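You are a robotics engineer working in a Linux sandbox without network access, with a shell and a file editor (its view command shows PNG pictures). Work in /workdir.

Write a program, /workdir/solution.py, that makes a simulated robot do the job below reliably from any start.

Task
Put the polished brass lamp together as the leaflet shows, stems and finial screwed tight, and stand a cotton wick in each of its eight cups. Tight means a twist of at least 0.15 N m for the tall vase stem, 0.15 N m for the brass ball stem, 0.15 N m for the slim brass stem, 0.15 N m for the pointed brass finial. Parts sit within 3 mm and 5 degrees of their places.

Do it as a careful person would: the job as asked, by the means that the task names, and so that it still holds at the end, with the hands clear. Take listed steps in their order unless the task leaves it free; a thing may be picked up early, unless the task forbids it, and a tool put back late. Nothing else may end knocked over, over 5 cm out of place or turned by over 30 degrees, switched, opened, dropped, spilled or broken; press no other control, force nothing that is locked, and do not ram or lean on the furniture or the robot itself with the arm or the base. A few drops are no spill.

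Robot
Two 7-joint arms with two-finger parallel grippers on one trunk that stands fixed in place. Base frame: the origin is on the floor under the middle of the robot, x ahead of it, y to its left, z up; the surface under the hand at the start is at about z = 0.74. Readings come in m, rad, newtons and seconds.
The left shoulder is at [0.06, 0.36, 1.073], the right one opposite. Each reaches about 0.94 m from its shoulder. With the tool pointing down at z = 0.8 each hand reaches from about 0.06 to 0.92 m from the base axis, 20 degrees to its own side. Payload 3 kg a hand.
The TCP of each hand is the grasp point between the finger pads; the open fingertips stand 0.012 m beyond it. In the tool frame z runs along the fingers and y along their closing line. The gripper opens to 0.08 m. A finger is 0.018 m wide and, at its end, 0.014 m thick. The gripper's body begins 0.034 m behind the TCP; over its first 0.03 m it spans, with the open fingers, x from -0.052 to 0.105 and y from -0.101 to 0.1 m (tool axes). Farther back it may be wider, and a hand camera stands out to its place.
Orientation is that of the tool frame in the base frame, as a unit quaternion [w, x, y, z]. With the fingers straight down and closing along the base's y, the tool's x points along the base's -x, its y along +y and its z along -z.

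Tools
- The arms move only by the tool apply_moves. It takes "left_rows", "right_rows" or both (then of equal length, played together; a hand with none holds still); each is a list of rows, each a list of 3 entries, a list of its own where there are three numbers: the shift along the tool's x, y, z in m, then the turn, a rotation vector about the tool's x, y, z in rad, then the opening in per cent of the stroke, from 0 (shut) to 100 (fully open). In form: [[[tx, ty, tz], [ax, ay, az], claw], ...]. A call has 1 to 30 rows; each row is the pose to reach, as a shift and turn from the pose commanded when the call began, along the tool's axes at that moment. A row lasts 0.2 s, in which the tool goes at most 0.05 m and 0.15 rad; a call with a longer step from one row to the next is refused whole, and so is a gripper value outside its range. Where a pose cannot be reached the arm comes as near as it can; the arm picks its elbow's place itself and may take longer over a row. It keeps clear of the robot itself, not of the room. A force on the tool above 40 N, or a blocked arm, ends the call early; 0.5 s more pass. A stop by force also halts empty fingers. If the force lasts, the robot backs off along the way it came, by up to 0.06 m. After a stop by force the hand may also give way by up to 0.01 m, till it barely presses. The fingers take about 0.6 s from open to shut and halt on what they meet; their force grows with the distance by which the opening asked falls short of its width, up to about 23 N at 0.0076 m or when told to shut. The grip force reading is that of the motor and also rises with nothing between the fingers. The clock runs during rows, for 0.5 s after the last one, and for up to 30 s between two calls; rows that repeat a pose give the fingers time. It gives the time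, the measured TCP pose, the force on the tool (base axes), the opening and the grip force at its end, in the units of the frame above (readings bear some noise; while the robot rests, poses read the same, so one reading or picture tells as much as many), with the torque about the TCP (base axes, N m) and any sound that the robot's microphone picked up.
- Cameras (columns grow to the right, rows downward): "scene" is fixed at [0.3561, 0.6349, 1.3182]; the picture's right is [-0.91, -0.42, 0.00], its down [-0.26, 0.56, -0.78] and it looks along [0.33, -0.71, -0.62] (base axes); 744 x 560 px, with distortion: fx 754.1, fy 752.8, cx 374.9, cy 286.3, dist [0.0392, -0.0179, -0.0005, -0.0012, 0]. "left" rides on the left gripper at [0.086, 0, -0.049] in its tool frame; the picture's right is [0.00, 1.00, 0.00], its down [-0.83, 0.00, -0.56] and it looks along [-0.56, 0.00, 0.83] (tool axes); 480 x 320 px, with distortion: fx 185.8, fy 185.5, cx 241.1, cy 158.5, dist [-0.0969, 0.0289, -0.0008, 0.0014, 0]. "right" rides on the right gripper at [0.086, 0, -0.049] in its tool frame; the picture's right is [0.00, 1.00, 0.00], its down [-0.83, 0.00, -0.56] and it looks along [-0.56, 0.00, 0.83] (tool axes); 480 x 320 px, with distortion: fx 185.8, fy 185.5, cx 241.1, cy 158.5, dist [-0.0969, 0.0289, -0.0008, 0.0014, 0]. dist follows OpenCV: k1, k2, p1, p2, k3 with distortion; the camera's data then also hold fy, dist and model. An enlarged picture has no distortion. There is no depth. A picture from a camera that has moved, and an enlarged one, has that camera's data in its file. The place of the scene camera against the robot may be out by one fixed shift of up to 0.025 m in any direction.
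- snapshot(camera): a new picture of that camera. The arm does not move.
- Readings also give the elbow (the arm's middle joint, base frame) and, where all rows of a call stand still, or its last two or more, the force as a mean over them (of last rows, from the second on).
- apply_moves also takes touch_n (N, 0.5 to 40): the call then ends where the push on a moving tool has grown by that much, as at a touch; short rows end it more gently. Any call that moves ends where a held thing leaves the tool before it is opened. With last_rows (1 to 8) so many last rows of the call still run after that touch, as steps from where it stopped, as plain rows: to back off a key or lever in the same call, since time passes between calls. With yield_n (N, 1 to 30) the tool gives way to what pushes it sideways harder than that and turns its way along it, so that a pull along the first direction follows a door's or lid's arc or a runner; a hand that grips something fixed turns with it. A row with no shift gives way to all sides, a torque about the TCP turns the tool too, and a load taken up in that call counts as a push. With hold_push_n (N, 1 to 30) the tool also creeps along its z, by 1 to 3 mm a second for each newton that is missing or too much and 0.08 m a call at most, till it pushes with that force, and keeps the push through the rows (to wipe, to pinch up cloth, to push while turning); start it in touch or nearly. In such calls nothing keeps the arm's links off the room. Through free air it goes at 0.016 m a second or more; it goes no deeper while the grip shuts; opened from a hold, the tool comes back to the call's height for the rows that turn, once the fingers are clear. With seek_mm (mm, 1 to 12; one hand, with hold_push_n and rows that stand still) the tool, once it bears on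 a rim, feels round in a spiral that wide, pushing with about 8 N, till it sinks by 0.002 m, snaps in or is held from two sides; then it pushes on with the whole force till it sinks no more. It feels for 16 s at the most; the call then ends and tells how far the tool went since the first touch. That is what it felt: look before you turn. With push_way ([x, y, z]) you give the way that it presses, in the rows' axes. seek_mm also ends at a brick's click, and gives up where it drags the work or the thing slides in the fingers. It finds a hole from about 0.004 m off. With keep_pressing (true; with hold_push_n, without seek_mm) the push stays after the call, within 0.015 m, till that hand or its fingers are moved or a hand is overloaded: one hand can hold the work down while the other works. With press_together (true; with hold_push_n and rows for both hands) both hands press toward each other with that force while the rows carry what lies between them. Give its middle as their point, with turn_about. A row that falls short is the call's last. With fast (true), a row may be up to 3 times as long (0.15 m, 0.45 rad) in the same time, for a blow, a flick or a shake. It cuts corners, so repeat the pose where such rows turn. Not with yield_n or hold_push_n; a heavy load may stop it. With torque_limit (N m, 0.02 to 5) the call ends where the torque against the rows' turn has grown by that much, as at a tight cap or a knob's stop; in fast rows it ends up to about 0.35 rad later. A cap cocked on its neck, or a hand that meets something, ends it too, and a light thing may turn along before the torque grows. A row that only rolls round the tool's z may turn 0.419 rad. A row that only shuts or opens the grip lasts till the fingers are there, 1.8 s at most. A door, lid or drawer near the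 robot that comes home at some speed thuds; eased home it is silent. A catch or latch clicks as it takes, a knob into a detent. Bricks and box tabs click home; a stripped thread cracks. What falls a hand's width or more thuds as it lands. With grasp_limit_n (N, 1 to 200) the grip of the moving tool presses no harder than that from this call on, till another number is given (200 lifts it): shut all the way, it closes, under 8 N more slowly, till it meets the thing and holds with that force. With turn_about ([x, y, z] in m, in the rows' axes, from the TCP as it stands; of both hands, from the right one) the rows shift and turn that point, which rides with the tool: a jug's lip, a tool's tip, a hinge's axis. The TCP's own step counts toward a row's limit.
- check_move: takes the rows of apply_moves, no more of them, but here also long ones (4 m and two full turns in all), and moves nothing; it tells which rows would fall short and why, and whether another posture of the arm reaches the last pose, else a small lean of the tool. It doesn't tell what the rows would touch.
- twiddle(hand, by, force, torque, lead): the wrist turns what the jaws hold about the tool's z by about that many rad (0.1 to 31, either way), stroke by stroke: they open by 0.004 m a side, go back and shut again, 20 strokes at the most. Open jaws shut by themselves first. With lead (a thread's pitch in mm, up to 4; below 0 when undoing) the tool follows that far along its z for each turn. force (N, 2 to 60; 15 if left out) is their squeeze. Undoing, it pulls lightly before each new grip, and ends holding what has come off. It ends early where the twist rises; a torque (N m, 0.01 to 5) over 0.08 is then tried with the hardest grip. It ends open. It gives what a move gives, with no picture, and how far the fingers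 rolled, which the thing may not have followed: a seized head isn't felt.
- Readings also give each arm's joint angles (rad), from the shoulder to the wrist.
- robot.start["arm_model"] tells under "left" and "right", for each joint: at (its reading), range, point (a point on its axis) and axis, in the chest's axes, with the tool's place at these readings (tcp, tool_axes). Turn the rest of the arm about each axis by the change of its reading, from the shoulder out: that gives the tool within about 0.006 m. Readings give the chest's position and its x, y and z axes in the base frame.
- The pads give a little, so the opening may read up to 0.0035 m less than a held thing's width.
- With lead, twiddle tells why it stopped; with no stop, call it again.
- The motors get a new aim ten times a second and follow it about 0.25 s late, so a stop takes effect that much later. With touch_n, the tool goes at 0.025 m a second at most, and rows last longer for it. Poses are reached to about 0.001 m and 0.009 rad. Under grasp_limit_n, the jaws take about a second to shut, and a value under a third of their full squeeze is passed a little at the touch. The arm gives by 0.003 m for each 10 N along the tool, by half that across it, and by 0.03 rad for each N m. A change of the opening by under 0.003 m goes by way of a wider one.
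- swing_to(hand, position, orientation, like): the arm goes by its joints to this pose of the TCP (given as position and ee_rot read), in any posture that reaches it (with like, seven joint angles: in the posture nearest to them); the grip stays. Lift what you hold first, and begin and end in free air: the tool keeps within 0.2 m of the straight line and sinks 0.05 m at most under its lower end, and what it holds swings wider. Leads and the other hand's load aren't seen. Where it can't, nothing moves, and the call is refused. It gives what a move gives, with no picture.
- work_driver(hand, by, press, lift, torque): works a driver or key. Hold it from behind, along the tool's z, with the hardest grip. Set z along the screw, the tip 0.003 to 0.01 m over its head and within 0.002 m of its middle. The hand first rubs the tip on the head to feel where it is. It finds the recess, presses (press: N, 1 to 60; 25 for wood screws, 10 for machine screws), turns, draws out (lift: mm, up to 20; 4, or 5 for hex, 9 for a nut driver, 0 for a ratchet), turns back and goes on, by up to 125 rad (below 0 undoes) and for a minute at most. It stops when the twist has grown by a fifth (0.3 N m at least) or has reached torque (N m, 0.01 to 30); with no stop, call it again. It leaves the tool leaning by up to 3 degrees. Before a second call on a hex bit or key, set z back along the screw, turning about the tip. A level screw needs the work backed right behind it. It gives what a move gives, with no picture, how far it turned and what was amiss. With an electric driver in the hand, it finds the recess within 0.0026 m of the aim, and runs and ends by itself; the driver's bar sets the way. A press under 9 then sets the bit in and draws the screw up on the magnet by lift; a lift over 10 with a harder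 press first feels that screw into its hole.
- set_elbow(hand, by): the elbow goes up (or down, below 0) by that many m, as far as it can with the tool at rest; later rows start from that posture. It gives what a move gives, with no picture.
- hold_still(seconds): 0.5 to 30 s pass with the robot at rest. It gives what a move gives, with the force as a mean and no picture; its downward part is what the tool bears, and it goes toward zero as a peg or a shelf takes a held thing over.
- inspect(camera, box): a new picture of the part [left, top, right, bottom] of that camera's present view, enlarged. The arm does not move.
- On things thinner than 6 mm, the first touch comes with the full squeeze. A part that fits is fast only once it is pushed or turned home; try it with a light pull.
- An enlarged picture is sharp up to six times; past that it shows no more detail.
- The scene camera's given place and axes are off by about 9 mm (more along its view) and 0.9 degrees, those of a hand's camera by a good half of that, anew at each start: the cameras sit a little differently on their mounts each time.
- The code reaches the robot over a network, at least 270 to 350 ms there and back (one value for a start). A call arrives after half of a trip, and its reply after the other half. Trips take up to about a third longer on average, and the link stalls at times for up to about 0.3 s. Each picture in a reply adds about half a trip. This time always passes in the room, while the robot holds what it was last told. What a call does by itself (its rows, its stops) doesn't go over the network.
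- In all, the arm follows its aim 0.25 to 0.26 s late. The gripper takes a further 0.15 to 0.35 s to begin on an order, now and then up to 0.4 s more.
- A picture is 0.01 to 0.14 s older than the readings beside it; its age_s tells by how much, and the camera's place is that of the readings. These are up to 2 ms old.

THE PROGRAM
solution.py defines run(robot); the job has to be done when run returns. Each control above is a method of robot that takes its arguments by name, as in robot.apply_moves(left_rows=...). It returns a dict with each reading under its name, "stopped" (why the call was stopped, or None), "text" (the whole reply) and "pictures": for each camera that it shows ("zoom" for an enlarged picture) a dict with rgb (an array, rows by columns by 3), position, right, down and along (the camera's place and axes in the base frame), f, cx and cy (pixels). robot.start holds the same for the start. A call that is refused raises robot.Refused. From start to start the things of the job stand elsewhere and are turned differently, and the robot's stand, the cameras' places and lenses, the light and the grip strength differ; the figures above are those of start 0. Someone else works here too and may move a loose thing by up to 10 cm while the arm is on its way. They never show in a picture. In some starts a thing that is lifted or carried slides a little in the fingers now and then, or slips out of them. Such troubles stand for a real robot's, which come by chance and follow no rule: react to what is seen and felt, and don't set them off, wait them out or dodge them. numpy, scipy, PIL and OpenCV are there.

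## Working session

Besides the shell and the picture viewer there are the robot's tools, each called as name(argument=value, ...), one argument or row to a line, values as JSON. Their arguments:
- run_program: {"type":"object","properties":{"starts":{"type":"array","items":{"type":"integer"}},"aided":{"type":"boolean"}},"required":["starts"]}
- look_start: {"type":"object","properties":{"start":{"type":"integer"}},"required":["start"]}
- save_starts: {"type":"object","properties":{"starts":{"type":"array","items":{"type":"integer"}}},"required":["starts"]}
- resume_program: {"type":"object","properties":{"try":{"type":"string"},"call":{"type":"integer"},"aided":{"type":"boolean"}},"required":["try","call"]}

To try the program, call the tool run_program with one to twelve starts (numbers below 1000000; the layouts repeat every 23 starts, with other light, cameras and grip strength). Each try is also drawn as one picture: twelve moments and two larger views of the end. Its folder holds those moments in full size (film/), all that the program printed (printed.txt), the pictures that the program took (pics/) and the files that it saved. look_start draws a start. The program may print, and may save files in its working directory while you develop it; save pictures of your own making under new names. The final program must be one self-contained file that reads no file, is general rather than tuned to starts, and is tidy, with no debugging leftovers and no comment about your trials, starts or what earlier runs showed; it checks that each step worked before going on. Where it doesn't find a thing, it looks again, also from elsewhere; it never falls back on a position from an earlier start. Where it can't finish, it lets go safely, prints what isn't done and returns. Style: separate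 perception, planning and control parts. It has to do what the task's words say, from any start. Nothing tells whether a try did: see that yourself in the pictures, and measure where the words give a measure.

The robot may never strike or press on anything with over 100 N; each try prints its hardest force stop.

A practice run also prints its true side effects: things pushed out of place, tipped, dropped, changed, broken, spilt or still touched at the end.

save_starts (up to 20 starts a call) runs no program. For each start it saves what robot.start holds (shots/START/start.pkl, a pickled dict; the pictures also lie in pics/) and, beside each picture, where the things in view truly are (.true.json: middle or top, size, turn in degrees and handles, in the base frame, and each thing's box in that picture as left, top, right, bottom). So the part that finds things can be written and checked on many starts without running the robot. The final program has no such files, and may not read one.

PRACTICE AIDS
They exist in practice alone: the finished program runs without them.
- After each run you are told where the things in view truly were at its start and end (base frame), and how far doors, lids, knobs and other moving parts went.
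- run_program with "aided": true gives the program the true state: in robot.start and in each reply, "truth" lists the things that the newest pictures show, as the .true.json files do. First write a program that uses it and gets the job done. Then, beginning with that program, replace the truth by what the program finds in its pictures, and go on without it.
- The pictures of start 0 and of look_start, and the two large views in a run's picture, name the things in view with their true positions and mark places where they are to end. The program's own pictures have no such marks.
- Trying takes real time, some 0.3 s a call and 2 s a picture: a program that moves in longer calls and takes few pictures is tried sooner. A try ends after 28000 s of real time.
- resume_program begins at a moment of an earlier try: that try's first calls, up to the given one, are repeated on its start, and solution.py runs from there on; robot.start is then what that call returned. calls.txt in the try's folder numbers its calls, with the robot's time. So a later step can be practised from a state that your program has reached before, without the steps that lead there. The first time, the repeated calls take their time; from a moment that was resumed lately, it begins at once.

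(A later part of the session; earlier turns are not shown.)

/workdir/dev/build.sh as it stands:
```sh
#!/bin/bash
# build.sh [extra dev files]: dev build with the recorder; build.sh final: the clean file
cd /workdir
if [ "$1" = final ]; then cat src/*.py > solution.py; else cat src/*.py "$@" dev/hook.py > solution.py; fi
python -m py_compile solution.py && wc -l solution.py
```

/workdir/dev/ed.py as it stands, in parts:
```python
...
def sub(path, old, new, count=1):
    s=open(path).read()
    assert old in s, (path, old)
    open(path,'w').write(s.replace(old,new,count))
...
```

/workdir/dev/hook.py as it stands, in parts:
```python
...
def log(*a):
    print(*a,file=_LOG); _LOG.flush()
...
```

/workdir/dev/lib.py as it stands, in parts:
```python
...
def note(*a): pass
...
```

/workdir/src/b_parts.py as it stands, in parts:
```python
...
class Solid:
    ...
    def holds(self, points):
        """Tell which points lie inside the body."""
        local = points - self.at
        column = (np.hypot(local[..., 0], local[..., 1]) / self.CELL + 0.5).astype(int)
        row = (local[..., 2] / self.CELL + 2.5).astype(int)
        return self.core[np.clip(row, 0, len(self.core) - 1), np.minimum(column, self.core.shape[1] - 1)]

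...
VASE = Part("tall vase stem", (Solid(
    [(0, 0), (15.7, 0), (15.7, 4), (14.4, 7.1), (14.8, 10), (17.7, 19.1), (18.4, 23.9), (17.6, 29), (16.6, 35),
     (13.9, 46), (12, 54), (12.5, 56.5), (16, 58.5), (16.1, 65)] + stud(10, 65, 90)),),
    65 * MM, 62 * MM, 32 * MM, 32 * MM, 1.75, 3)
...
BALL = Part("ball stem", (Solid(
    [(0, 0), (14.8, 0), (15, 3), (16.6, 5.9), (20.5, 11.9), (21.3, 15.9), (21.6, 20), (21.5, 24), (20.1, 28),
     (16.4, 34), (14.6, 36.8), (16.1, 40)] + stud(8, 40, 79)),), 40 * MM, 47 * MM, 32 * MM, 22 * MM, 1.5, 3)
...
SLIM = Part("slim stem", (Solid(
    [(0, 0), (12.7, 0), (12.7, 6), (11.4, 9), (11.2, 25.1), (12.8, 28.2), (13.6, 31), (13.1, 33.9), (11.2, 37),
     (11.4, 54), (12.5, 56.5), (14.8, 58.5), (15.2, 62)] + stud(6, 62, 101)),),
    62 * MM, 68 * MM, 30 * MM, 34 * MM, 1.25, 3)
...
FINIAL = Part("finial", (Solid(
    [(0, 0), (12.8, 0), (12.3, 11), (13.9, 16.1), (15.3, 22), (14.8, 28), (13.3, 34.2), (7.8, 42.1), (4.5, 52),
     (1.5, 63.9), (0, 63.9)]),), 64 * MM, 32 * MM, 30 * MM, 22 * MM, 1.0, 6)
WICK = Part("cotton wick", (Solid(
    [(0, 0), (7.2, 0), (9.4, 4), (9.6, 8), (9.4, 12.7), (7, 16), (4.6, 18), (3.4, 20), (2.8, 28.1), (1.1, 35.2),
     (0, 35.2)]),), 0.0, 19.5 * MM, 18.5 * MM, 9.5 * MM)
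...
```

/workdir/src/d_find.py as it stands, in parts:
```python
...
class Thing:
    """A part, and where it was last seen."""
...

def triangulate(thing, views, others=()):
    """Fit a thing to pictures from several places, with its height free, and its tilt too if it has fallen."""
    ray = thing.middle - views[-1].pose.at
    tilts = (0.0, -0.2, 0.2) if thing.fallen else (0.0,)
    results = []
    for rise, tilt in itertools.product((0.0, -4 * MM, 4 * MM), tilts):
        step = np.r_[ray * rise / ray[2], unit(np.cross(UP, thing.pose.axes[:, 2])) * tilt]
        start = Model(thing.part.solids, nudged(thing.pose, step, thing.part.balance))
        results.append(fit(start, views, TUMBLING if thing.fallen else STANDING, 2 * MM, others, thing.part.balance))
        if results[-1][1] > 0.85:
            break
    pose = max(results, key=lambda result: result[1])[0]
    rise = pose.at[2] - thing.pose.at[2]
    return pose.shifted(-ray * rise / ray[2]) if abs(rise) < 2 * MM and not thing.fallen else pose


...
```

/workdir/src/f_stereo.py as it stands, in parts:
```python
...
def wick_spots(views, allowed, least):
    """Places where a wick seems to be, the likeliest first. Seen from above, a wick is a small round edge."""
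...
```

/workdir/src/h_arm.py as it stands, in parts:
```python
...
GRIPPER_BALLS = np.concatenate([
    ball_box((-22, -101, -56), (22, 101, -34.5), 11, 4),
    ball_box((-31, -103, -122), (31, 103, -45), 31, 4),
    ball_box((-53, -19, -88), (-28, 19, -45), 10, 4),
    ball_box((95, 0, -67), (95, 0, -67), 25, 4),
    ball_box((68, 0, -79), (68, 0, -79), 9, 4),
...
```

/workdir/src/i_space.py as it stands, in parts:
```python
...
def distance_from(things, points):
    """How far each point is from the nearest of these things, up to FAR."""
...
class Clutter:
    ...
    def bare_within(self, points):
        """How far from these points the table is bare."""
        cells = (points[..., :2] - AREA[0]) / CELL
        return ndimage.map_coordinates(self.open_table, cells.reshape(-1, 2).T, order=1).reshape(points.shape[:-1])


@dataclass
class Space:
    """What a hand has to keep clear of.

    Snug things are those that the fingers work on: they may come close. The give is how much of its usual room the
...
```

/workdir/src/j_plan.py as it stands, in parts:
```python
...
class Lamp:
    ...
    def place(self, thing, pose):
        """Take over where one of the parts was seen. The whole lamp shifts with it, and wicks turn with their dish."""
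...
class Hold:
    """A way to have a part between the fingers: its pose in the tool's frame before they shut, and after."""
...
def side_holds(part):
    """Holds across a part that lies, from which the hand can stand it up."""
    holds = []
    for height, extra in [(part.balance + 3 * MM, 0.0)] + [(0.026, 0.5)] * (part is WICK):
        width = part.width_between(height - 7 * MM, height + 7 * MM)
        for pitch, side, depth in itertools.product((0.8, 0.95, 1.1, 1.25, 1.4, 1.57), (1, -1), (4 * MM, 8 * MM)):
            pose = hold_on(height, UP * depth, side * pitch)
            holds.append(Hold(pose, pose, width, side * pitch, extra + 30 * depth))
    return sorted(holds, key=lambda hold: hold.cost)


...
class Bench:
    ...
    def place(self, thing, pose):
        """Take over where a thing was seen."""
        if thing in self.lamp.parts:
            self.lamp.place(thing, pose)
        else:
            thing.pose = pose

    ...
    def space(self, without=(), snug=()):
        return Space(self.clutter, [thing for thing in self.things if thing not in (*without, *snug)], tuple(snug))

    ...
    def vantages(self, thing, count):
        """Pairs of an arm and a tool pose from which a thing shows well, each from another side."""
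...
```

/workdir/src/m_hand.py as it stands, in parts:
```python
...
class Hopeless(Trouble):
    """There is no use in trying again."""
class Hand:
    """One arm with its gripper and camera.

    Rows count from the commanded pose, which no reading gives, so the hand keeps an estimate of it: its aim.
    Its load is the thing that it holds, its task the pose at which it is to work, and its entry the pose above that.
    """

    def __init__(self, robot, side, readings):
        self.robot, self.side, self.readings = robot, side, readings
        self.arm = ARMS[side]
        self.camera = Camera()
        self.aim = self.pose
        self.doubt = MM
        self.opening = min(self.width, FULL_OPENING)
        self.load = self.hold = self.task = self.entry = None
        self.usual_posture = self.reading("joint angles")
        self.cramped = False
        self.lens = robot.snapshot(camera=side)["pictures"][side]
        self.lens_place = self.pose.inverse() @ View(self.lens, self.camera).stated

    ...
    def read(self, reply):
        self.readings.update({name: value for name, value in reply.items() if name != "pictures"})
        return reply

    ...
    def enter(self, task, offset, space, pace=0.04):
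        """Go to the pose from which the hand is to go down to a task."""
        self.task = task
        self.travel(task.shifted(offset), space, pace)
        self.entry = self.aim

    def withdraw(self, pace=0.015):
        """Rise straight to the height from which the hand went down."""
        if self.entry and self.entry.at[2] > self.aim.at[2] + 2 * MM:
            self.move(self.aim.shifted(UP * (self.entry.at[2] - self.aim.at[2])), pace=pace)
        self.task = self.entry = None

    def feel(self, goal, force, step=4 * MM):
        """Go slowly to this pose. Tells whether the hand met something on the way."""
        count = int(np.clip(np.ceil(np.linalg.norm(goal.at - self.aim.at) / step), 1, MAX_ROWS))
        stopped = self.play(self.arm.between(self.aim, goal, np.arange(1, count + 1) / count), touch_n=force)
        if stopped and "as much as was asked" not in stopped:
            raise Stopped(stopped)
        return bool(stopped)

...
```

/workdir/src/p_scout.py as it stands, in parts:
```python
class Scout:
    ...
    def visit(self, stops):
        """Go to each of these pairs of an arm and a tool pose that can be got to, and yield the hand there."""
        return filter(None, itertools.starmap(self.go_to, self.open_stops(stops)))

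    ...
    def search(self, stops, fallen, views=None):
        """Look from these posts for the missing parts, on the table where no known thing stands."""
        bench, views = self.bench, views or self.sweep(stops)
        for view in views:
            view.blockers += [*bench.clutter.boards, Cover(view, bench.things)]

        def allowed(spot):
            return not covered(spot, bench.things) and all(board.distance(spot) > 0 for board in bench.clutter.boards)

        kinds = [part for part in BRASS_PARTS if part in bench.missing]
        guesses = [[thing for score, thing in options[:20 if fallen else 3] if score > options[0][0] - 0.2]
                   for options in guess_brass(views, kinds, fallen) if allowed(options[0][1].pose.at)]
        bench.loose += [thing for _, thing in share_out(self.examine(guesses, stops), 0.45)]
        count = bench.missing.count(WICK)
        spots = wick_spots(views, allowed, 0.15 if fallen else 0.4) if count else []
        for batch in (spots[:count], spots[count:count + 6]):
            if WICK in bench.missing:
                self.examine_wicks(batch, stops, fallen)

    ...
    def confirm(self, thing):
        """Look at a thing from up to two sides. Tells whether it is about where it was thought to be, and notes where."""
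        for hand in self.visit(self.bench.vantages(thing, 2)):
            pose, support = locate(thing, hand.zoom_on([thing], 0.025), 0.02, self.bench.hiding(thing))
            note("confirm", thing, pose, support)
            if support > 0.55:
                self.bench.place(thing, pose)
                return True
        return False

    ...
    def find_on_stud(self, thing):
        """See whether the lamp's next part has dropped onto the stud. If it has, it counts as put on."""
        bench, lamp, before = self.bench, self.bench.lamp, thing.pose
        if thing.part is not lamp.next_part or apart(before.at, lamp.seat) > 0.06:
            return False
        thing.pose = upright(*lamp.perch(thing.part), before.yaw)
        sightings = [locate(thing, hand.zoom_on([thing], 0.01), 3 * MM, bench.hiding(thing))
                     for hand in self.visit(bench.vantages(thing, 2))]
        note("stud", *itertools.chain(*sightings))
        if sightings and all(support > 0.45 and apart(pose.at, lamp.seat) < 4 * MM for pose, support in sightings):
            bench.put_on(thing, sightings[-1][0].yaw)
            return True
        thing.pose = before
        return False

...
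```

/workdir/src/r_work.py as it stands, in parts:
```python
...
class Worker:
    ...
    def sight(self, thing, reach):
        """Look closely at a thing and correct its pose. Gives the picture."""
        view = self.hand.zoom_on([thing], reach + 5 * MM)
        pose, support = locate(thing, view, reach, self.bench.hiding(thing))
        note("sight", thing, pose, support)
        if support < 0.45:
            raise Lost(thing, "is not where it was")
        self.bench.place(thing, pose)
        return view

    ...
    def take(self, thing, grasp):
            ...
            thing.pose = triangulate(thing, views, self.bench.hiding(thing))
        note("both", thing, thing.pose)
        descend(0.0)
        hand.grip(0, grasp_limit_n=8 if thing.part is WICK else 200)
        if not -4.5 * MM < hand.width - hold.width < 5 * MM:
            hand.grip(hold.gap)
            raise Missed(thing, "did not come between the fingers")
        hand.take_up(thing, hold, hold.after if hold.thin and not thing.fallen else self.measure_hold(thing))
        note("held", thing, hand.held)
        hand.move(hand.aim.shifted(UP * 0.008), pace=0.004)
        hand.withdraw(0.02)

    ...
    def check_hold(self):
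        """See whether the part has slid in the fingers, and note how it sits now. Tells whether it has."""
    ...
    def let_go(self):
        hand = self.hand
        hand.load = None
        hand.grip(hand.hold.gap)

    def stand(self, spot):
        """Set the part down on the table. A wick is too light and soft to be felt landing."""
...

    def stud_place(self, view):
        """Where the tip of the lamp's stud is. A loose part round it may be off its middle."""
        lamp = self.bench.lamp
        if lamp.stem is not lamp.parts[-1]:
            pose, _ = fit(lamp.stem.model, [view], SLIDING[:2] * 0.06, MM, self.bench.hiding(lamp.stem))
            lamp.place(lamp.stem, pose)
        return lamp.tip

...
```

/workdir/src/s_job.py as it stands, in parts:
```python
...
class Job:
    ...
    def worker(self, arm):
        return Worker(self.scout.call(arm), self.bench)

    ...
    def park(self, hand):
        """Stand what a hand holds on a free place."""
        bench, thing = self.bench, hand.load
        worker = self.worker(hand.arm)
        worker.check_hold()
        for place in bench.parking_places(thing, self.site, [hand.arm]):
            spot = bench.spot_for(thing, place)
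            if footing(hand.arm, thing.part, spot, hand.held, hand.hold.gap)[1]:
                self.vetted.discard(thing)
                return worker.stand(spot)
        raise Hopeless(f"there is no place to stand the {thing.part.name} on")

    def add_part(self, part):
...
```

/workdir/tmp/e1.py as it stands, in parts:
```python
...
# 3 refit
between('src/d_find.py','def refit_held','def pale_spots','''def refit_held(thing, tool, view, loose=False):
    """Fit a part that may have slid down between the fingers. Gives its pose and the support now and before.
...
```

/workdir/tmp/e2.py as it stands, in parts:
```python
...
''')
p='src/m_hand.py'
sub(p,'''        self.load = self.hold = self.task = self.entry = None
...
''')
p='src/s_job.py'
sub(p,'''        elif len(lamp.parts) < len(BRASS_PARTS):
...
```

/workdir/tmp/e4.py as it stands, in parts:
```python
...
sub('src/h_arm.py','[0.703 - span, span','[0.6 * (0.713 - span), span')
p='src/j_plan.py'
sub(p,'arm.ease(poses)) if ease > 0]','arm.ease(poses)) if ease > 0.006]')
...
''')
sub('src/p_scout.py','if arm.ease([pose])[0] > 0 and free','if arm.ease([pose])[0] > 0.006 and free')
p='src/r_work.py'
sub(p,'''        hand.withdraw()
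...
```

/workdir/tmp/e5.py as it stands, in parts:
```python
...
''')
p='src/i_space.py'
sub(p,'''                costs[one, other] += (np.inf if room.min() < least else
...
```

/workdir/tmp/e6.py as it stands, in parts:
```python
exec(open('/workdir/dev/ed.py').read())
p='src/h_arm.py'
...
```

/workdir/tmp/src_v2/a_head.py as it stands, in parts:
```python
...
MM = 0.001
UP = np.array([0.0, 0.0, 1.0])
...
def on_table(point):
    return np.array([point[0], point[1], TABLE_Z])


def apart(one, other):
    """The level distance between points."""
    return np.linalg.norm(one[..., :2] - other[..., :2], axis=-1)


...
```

```bash
cd /workdir; python - <<'E'
import re,glob,collections,numpy as np
D=collections.defaultdict(list)
for f in glob.glob('runs/016_*/log.txt'):
    for l in open(f):
        if l.startswith(('> sight','> confirm')): D[l.split()[1],l.split()[2].split('[')[0]].append(float(l.split()[-1]))
for k in sorted(D): print(k,len(D[k]),np.sort(D[k])[:16].round(2))
E
cat dev/mock.py | sed -n 20,90p | cut -c1-240
```

```text
('confirm', 'cotton_wick') 5 [0.   0.   0.95 0.96 0.98]
('confirm', 'finial') 9 [0.   0.   0.   0.   0.   0.05 0.2  0.22 0.92]
('confirm', 'five-cup_dish') 9 [0.6  0.61 0.61 0.65 0.67 0.67 0.72 0.81 0.82]
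('confirm', 'lamp_foot') 1 [0.84]
('confirm', 'slim_stem') 2 [0.23 0.29]
('confirm', 'three-cup_dish') 2 [0.75 0.8 ]
('sight', 'ball_stem') 38 [0.85 0.86 0.86 0.87 0.87 0.88 0.88 0.88 0.88 0.89 0.89 0.89 0.89 0.89
 0.9  0.9 ]
('sight', 'bell_collar') 31 [0.83 0.87 0.9  0.91 0.91 0.92 0.93 0.93 0.93 0.94 0.94 0.94 0.94 0.94
 0.95 0.95]
('sight', 'cotton_wick') 242 [0.01 0.12 0.12 0.13 0.46 0.55 0.6  0.65 0.66 0.67 0.68 0.68 0.71 0.72
 0.74 0.76]
('sight', 'finial') 239 [0.56 0.56 0.59 0.65 0.66 0.69 0.71 0.79 0.79 0.79 0.8  0.8  0.81 0.81
 0.81 0.82]
('sight', 'five-cup_dish') 68 [0.49 0.5  0.51 0.52 0.52 0.54 0.54 0.55 0.57 0.58 0.58 0.59 0.59 0.6
 0.6  0.61]
('sight', 'flat_ring') 34 [0.91 0.93 0.93 0.94 0.94 0.94 0.95 0.97 0.97 0.97 0.97 0.97 0.97 0.98
 0.98 0.98]
('sight', 'lamp_foot') 23 [0.03 0.69 0.7  0.72 0.73 0.73 0.73 0.74 0.74 0.74 0.76 0.76 0.77 0.77
 0.77 0.77]
('sight', 'slim_stem') 33 [0.63 0.68 0.71 0.74 0.74 0.75 0.75 0.76 0.76 0.78 0.78 0.79 0.79 0.79
 0.8  0.81]
('sight', 'tall_vase_stem') 36 [0.63 0.64 0.7  0.7  0.71 0.71 0.72 0.73 0.73 0.74 0.75 0.76 0.76 0.76
 0.77 0.79]
('sight', 'three-cup_dish') 93 [0.63 0.64 0.65 0.66 0.66 0.67 0.67 0.69 0.71 0.72 0.72 0.72 0.74 0.74
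 0.74 0.74]
            if o is t or any(h and h[0] is o for h in s.hold.values()) or o.pose.at[2]>t.pose.at[2]-.003: continue
            d=apart(o.pose.at,t.pose.at)
            if t.part is WICK:
                for c in o.part.cups:
                    if apart(o.pose.outward(np.array(c)),t.pose.at)<.003: z=max(z,o.pose.at[2]+c[2])
            elif d<.02:
                z=max(z,o.pose.at[2]+o.part.seat+t.part.lead*.001*(3-getattr(t,'turns',0)))
                if (o.part.lead or o.part is FOOT) and d>.001 and t.pose.at[2]>o.pose.at[2]+o.part.height-.0015: z=max(z,o.pose.at[2]+o.part.height)
        return z
    def apply_moves(s,left_rows=None,right_rows=None,touch_n=None,**o):
        k='left' if left_rows else 'right'; rows=left_rows or right_rows; a=s.cmd[k]; stop=None
        if len(rows)>30: raise s.Refused('too many rows')
        P=[a]+[a@Pose(np.array(r[0]),turn(r[1])) for r in rows]
        for p,q in zip(P,P[1:]):
            if np.linalg.norm(p.at-q.at)>.05 or np.linalg.norm(Rotation.from_matrix(p.axes.T@q.axes).as_rotvec())>.15: raise s.Refused('step too long')
        if np.linalg.norm(P[-1].at-a.at)>.003 and not touch_n: s.err[k]=s.rng.normal(0,.0004,3)
        for p in P[1:]:
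            s.cmd[k]=p; s.t+=.2
            if s.hold[k]:
                t,h=s.hold[k]; t.pose=s.pose(k)@h; z=s.floor(t)
                if t.pose.at[2]<z-(.0003 if touch_n else .004):
                    s.cmd[k]=p.shifted(UP*(z-t.pose.at[2])); t.pose=s.pose(k)@h
                    stop='the push grew by as much as was asked' if touch_n else 'force passed its limit at 40 N'; break
        want=rows[-1][2]*.0008; p=s.pose(k)
        if s.hold[k] and want>s.w[k]+.002:
            t=s.hold[k][0]; s.hold[k]=None; z=s.floor(t)
            if t.pose.at[2]-z>.004 or t.pose.tilt>.5: log('MOCK: dropped',t.part.name,t.pose.at[2]-z,t.pose.tilt)
            t.pose=upright(*t.pose.at[:2],s.floor(Thing(t.part,upright(*t.pose.at))) if t.pose.at[2]-z>.03 else z,t.pose.yaw)
        if not s.hold[k]:
            was=s.w[k]; s.w[k]=want
            for t in s.things:
                h=np.clip(t.pose.inward(p.at)[2],0,t.part.height+.012); g=p.inward(t.pose.outward(UP*h))
                down=.012 if t.pose.tilt<.3 else .009; wd=t.part.width_between(min(h-down+(0 if h<.026 or t.part is not WICK else .007),t.part.height-.003),h+.009) if not t.part.cups else t.part.grip_width
                if t.part is FOOT: wd=.012
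                if want<wd<was+.003 and abs(g[0])<.012 and abs(g[2])<.014 and abs(g[1])<.008:
                    t.pose=t.pose.shifted(-g[1]*p.axes[:,1]); hh=p.inverse()@t.pose
                    if wd<.01 and t.pose.tilt<.3:
                        a=hh.axes[:,2]; b=unit(a*(1,0,1)); hh=nudged(hh,np.r_[0,0,0,np.cross(a,b)],.028)
                    s.hold[k]=(t,hh); s.w[k]=wd-.001; break
        for e in s.events: stop=e(s,k) or stop
        s.t+=1; return s.reply(stop)
    def twiddle(s,hand,by,torque=1,**o):
        p=s.pose(hand); s.hold[hand]=None
        t=min((t for t in s.things if t.part.lead),key=lambda t:np.linalg.norm(t.pose.outward(UP*t.part.grip_height)-p.at))
        had=getattr(t,'turns',0); t.turns=np.clip(had+by/2/np.pi,0,3); d=(t.turns-had)*t.part.lead*.001
        t.pose=t.pose.shifted(-UP*d); s.cmd[hand]=s.cmd[hand].shifted(-UP*d); s.w[hand]=t.part.grip_width+.016; s.t+=20*(t.turns-had)+8
        ok=t.turns==3 and torque<.23
        return s.reply('the twist at the wrist rose to the torque asked for' if ok else None,**{'fingers rolled':(t.turns-had)*2*np.pi if ok else by,'strokes':10})
    def set_elbow(s,**o): return s.reply()
    def hold_still(s,**o): return s.reply()
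    def picture(s,k,box):
        c=s.pose(k)@s.cam; z=480/(box[2]-box[0])
        pic=dict(position=c.at,right=c.axes[:,0],down=c.axes[:,1],along=c.axes[:,2],f=186*z,cx=(240-box[0])*z,cy=(160-box[1])*z,rgb=np.full((320,480,3),70,np.uint8))
        v=View(pic,Camera()); Q=[]
        for t in s.things:
            if v.pose.inward(t.middle)[2]<.03: continue
            for o in t.part.solids:
                R=t.pose.outward(o.rings(24)); px=np.round(v.project(R)*8).astype(np.int32)
                if (px.max((0,1))<0).any() or (px.min((0,1))>(3840,2560)).any(): continue
                for i in range(len(R)-1):
                    col=np.array((235,235,230) if t.part is WICK else (190,140,40))*(.75+.25*o.normals[i,1])
                    for j in range(24):
                        Q.append((-np.linalg.norm((R[i,j]+R[i+1,j-1])/2-c.at),np.array([px[i,j],px[i,j-1],px[i+1,j-1],px[i+1,j]]),col.tolist()))
        for _,q,col in sorted(Q,key=lambda x:x[0]): cv2.fillConvexPoly(pic['rgb'],q,col,shift=3)
        s.t+=.5; return pic
    def snapshot(s,camera): return dict(s.reply(),pictures={camera:s.picture(camera,[0,0,480,320])})
    def inspect(s,camera,box): return dict(s.reply(),pictures={'zoom':s.picture(camera,box)})
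```

```bash
cd /workdir; cat > tmp/e7.py <<'E'
exec(open('/workdir/dev/ed.py').read())
sub('src/d_find.py','''def triangulate(''','''def enough(part):
    """The least support by which a part counts as seen. A dish's model lacks the spouts, and a wick's is very plain."""
    return 0.38 if part.cups else 0.5 if part is WICK else 0.45


def triangulate(''')
sub('src/r_work.py','if support < 0.45:','if support < enough(thing.part):')
sub('src/p_scout.py','if support > 0.55:','if support > enough(thing.part) + 0.08:')
sub('src/p_scout.py','''        if sightings and all(support > 0.45 and apart(pose.at, lamp.seat) < 4 * MM for pose, support in sightings):
''','''        if sightings and all(support > enough(thing.part) and apart(pose.at, lamp.seat) < 4 * MM
                             for pose, support in sightings):
''')
sub('dev/mock.py',"(3-getattr(t,'turns',0))","(t.part.turns-getattr(t,'turns',0))")
sub('dev/mock.py',"np.pi,0,3)","np.pi,0,t.part.turns)")
sub('dev/mock.py',"t.turns==3","t.turns==t.part.turns")
E
python tmp/e7.py; (timeout 560 python dev/m1.py 6 move > tmp/o1.txt 2>&1 &); timeout 560 python dev/m1.py 8 drop; cat tmp/o1.txt;  grep -hE "TROUBLE|MOCK|stud" tmp/mockdrop/log.txt tmp/mockmove/log.txt | cut -c1-160
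```

```text
HOPELESS there is no place to stand the slim stem on
done 1478.1000000000963 585 ['the slim stem is not on the lamp', 'the three-cup dish is not on the lamp', 'the finial is not on the lamp', '3 of the cups have no wick']
done 1650.6000000001052 570 []
MOCK: drop cotton wick [0.7282 0.0169 0.75  ]
> TROUBLE Lost the cotton wick has slipped out of the fingers
> TROUBLE Lost the cotton wick is not where it was
> TROUBLE Lost the cotton wick is not where it was
> TROUBLE Lost the cotton wick is not where it was
MOCK: drop finial [0.5644 0.0826 0.7564]
> TROUBLE Lost the finial has slipped out of the fingers
MOCK: drop tall vase stem [ 0.4191 -0.0224  0.7596]
> TROUBLE Lost the tall vase stem has slipped out of the fingers
MOCK: drop flat ring [ 0.4578 -0.136   0.74  ]
> TROUBLE Lost the flat ring has slipped out of the fingers
MOCK: drop ball stem [ 0.5469 -0.3402  0.7627]
> TROUBLE Lost the ball stem has slipped out of the fingers
MOCK: drop slim stem [0.4206 0.2064 0.7582]
> TROUBLE Lost the slim stem has slipped out of the fingers
> TROUBLE NoWay the slim stem can't be set down as it is held
MOCK: moved cotton wick [ 0.6534 -0.1128  0.744 ]
> TROUBLE Lost the cotton wick is not where it was
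MOCK: moved bell collar [0.4034 0.1033 0.74  ]
> TROUBLE Lost the bell collar is not where it was
MOCK: moved five-cup dish [0.6284 0.3181 0.74  ]
> TROUBLE Lost the five-cup dish is not where it was
```

```bash
cd /workdir; grep -E "^> " tmp/mockdrop/log.txt | tail -12 | cut -c1-220; grep -nE "^> |MOCK" tmp/mockdrop/log.txt | grep -A22 "drop cotton" | cut -c1-170
```

```text
> TROUBLE Lost the slim stem has slipped out of the fingers
> confirm slim_stem[387.  180.4 740. ] P[387.3 181.6 740. ][ 0.  0. -0.] 0.1222
> confirm slim_stem[387.  180.4 740. ] P[368.7 189.3 740. ][0. 0. 0.] 0.1645
> SHIFT slim_stem[420.3 206.  761.9] left 0.8 0.027 2.086 [420. 210. 740.]
> sight slim_stem[420.3 206.  761.9] P[420.8 206.5 761.9][100.7 -31.7 112.3] 0.9225
> sight slim_stem[420.8 206.5 761.9] P[420.7 206.5 761.9][100.6 -31.8 112.3] 0.8878
> both slim_stem[420.7 206.5 759.2] P[420.7 206.5 759.2][104.4 -32.9 109.6]
> gripped slim_stem[420.7 206.5 759.2] P[420.8 206.6 759.2][104.4 -32.9 109.5] 0.9565
> held slim_stem[420.8 206.6 759.2] P[24.4 -0.1 36. ][-0.1 42.4  0. ]
> TROUBLE NoWay the slim stem can't be set down as it is held
> hold slim_stem[420.8 206.3 868.8] P[420.8 206.3 868.5][104.4 -32.9 109.5] 0.9629 0.9634 0.0003473 P[24.2 -0.1 36.3][-0.1 42.4  0. ]
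> hold slim_stem[420.8 206.3 868.8] P[420.9 206.2 868.5][104.4 -32.9 109.5] 0.9555 0.9514 0.0003423 P[24.2 -0.  36.3][-0.1 42.4  0. ]
17:MOCK: drop cotton wick [0.7282 0.0169 0.75  ]
19:> TROUBLE Lost the cotton wick has slipped out of the fingers
22:> confirm cotton_wick[749.3  17.  740. ] P[733.6  10.1 740. ][ 0.  0. -0.] 0.3853
25:> confirm cotton_wick[749.3  17.  740. ] P[733.5  10.8 740. ][ 0.  0. -0.] 0.5802
26:> SHIFT cotton_wick[733.5  10.8 740. ] left 0 0.0185 0.5985 [650. 220. 740.]
29:> sight cotton_wick[733.5  10.8 740. ] P[733.5  10.2 740. ][ 0.  0. -0.] 0.3709
30:> TROUBLE Lost the cotton wick is not where it was
34:> confirm cotton_wick[733.5  10.8 740. ] P[734.1  10.5 740. ][ 0.  0. -0.] 0.3922
37:> confirm cotton_wick[733.5  10.8 740. ] P[733.6  11.1 740. ][ 0.  0. -0.] 0.5666
58:> SHIFT cotton_wick[726.7  18.  754.7] right -1.25 0.019 3.589 [ 550. -200.  740.]
62:> sight cotton_wick[726.7  18.  754.7] P[730.1  14.4 754.7][ 37.3 -77.7  41.6] 0.9231
65:> sight cotton_wick[730.1  14.4 754.7] P[730.3  13.2 754.7][ 36.5 -77.9  40.7] 0.4986
66:> TROUBLE Lost the cotton wick is not where it was
72:> confirm cotton_wick[730.1  14.4 754.7] P[728.7  16.6 754.7][ 37.5 -77.6  41.9] 1
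73:> SHIFT cotton_wick[728.7  16.6 754.7] right -1.25 0.019 3.598 [ 550. -200.  740.]
78:> sight cotton_wick[728.7  16.6 754.7] P[730.2  14.3 754.7][ 37.4 -77.6  41.7] 0.9167
81:> sight cotton_wick[730.2  14.3 754.7] P[731.   13.7 754.7][ 37.7 -77.5  42.1] 0.4773
82:> TROUBLE Lost the cotton wick is not where it was
88:> confirm cotton_wick[730.2  14.3 754.7] P[728.8  16.5 754.7][ 37.5 -77.6  41.9] 1
89:> SHIFT cotton_wick[728.8  16.5 754.7] right -1.25 0.019 3.599 [ 550. -200.  740.]
94:> sight cotton_wick[728.8  16.5 754.7] P[730.3  14.3 754.7][ 37.5 -77.6  41.9] 0.9167
97:> sight cotton_wick[730.3  14.3 754.7] P[731.3  12.2 754.7][ 36.7 -77.8  41. ] 0.5208
98:> both cotton_wick[728.3  16.7 750.2] P[728.3  16.7 750.2][ 38.9 -80.5  40.9]
```

```bash
cd /workdir; cat > tmp/e8.py <<'E'
exec(open('/workdir/dev/ed.py').read())
p='src/p_scout.py'
sub(p,'''        for hand in self.visit(self.bench.vantages(thing, 2)):
            pose, support''','''        may_have_fallen = thing.part.balance and thing not in self.bench.lamp.parts
        for hand in self.visit(self.bench.vantages(thing, 2)):
            pose, support''')
sub(p,'if support > enough(thing.part) + 0.08:','if support > enough(thing.part) + (0.2 if may_have_fallen else 0.08):')
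sub(p,'''        spots = wick_spots(views, allowed, 0.15 if fallen else 0.4) if count else []
''','''        spots = wick_spots(views, allowed, 0.15 if fallen else 0.4) if count else []
        spots = [bench.clutter.ground(spot) for spot in spots]
''')
p='src/i_space.py'
sub(p,'''

@dataclass
class Space:''','''
    def ground(self, point):
        """Where a thing stands at this point. What covers the table there is taken to be a tray."""
        return on_table(point) + UP * 4 * MM * (self.bare_within(point) < MM)


@dataclass
class Space:''')
p='src/j_plan.py'
sub(p,'''            holds.append(Hold(pose, pose, width, side * pitch, extra + 30 * depth))
''','''            if (distance_from([Thing(part, pose)], GRIPPER_BALLS[:, :3]) - GRIPPER_BALLS[:, 3]).min() > 6 * MM:
                holds.append(Hold(pose, pose, width, side * pitch, extra + 30 * depth))
''')
p='src/m_hand.py'
sub(p,'self.load = self.hold = self.task = self.entry = None','self.load = self.hold = self.source = self.task = self.entry = None')
sub(p,'''    Its load is the thing that it holds, its task the pose at which it is to work, and its entry the pose above that.
''','''    Its load is the thing that it holds, and its source the pose at which it took that. Its task is the pose at which it
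    is to work, and its entry the pose above that.
''')
p='src/r_work.py'
sub(p,'''        note("held", thing, hand.held)
''','''        hand.source = hand.aim
        note("held", thing, hand.held)
''')
sub(p,'''    def stud_place(''','''    def put_back(self):
        """Leave the part where it was taken from."""
        hand = self.hand
        hand.enter(hand.source, UP * 0.06, self.bench.space([hand.load]), 0.025)
        hand.feel(hand.source, 4)
        self.let_go()
        hand.withdraw()

    def stud_place(''')
p='src/s_job.py'
sub(p,'''        """Stand what a hand holds on a free place."""''','''        """Stand what a hand holds on a free place, or else put it back."""''')
sub(p,'''        worker.check_hold()
        for place''','''        worker.check_hold()
        self.vetted.discard(thing)
        for place''')
sub(p,'''                self.vetted.discard(thing)
                return worker.stand(spot)
        raise Hopeless(f"there is no place to stand the {thing.part.name} on")
''','''                return worker.stand(spot)
        return worker.put_back()
''')
E
python tmp/e8.py; python - <<'E'
exec(open('/workdir/dev/lib.py').read())
for p in (VASE,BALL,SLIM,FINIAL,WICK): print(p.name,sorted({h.pitch for h in side_holds(p)}))
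E
(timeout 560 python dev/m1.py 6 move > tmp/o1.txt 2>&1 &); timeout 560 python dev/m1.py 8 drop; cat tmp/o1.txt;  grep -hE "TROUBLE|MOCK|stud" tmp/mockdrop/log.txt tmp/mockmove/log.txt | cut -c1-160
```

```text
tall vase stem [-1.57, -1.4, -1.25, -1.1, -0.95, -0.8, 0.8, 0.95, 1.1, 1.25, 1.4, 1.57]
ball stem [-1.57, -1.4, -1.25, -1.1, -0.95, -0.8, 0.8, 0.95, 1.1, 1.25, 1.4, 1.57]
slim stem [-1.57, -1.4, -1.25, -1.1, -0.95, -0.8, 0.8, 0.95, 1.1, 1.25, 1.4, 1.57]
finial [-1.57, -1.4, -1.25, -1.1, -0.95, -0.8, 0.8, 0.95, 1.1, 1.25, 1.4, 1.57]
cotton wick [-1.57, -1.4, -1.25, -1.1, -0.95, -0.8, 0.8, 0.95, 1.1, 1.25, 1.4, 1.57]
done 2184.2000000000544 801 []
done 1644.700000000106 567 []
MOCK: drop cotton wick [0.7282 0.0169 0.75  ]
> TROUBLE Lost the cotton wick has slipped out of the fingers
MOCK: drop finial [0.5432 0.1034 0.7564]
> TROUBLE Lost the finial has slipped out of the fingers
> TROUBLE Lost the finial is not where it was
MOCK: drop tall vase stem [0.3843 0.0043 0.7596]
> TROUBLE Lost the tall vase stem has slipped out of the fingers
MOCK: drop flat ring [ 0.4451 -0.1131  0.74  ]
> TROUBLE Lost the flat ring has slipped out of the fingers
MOCK: drop ball stem [ 0.5167 -0.3172  0.7627]
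> TROUBLE Lost the ball stem has slipped out of the fingers
MOCK: drop slim stem [0.3806 0.1463 0.7582]
> TROUBLE Lost the slim stem has slipped out of the fingers
MOCK: moved cotton wick [ 0.6534 -0.1128  0.744 ]
> TROUBLE Lost the cotton wick is not where it was
MOCK: moved bell collar [0.4034 0.1033 0.74  ]
> TROUBLE Lost the bell collar is not where it was
MOCK: moved five-cup dish [0.6284 0.3181 0.74  ]
> TROUBLE Lost the five-cup dish is not where it was
```

```bash
cd /workdir; dev/build.sh
```

```text
2879 solution.py
```

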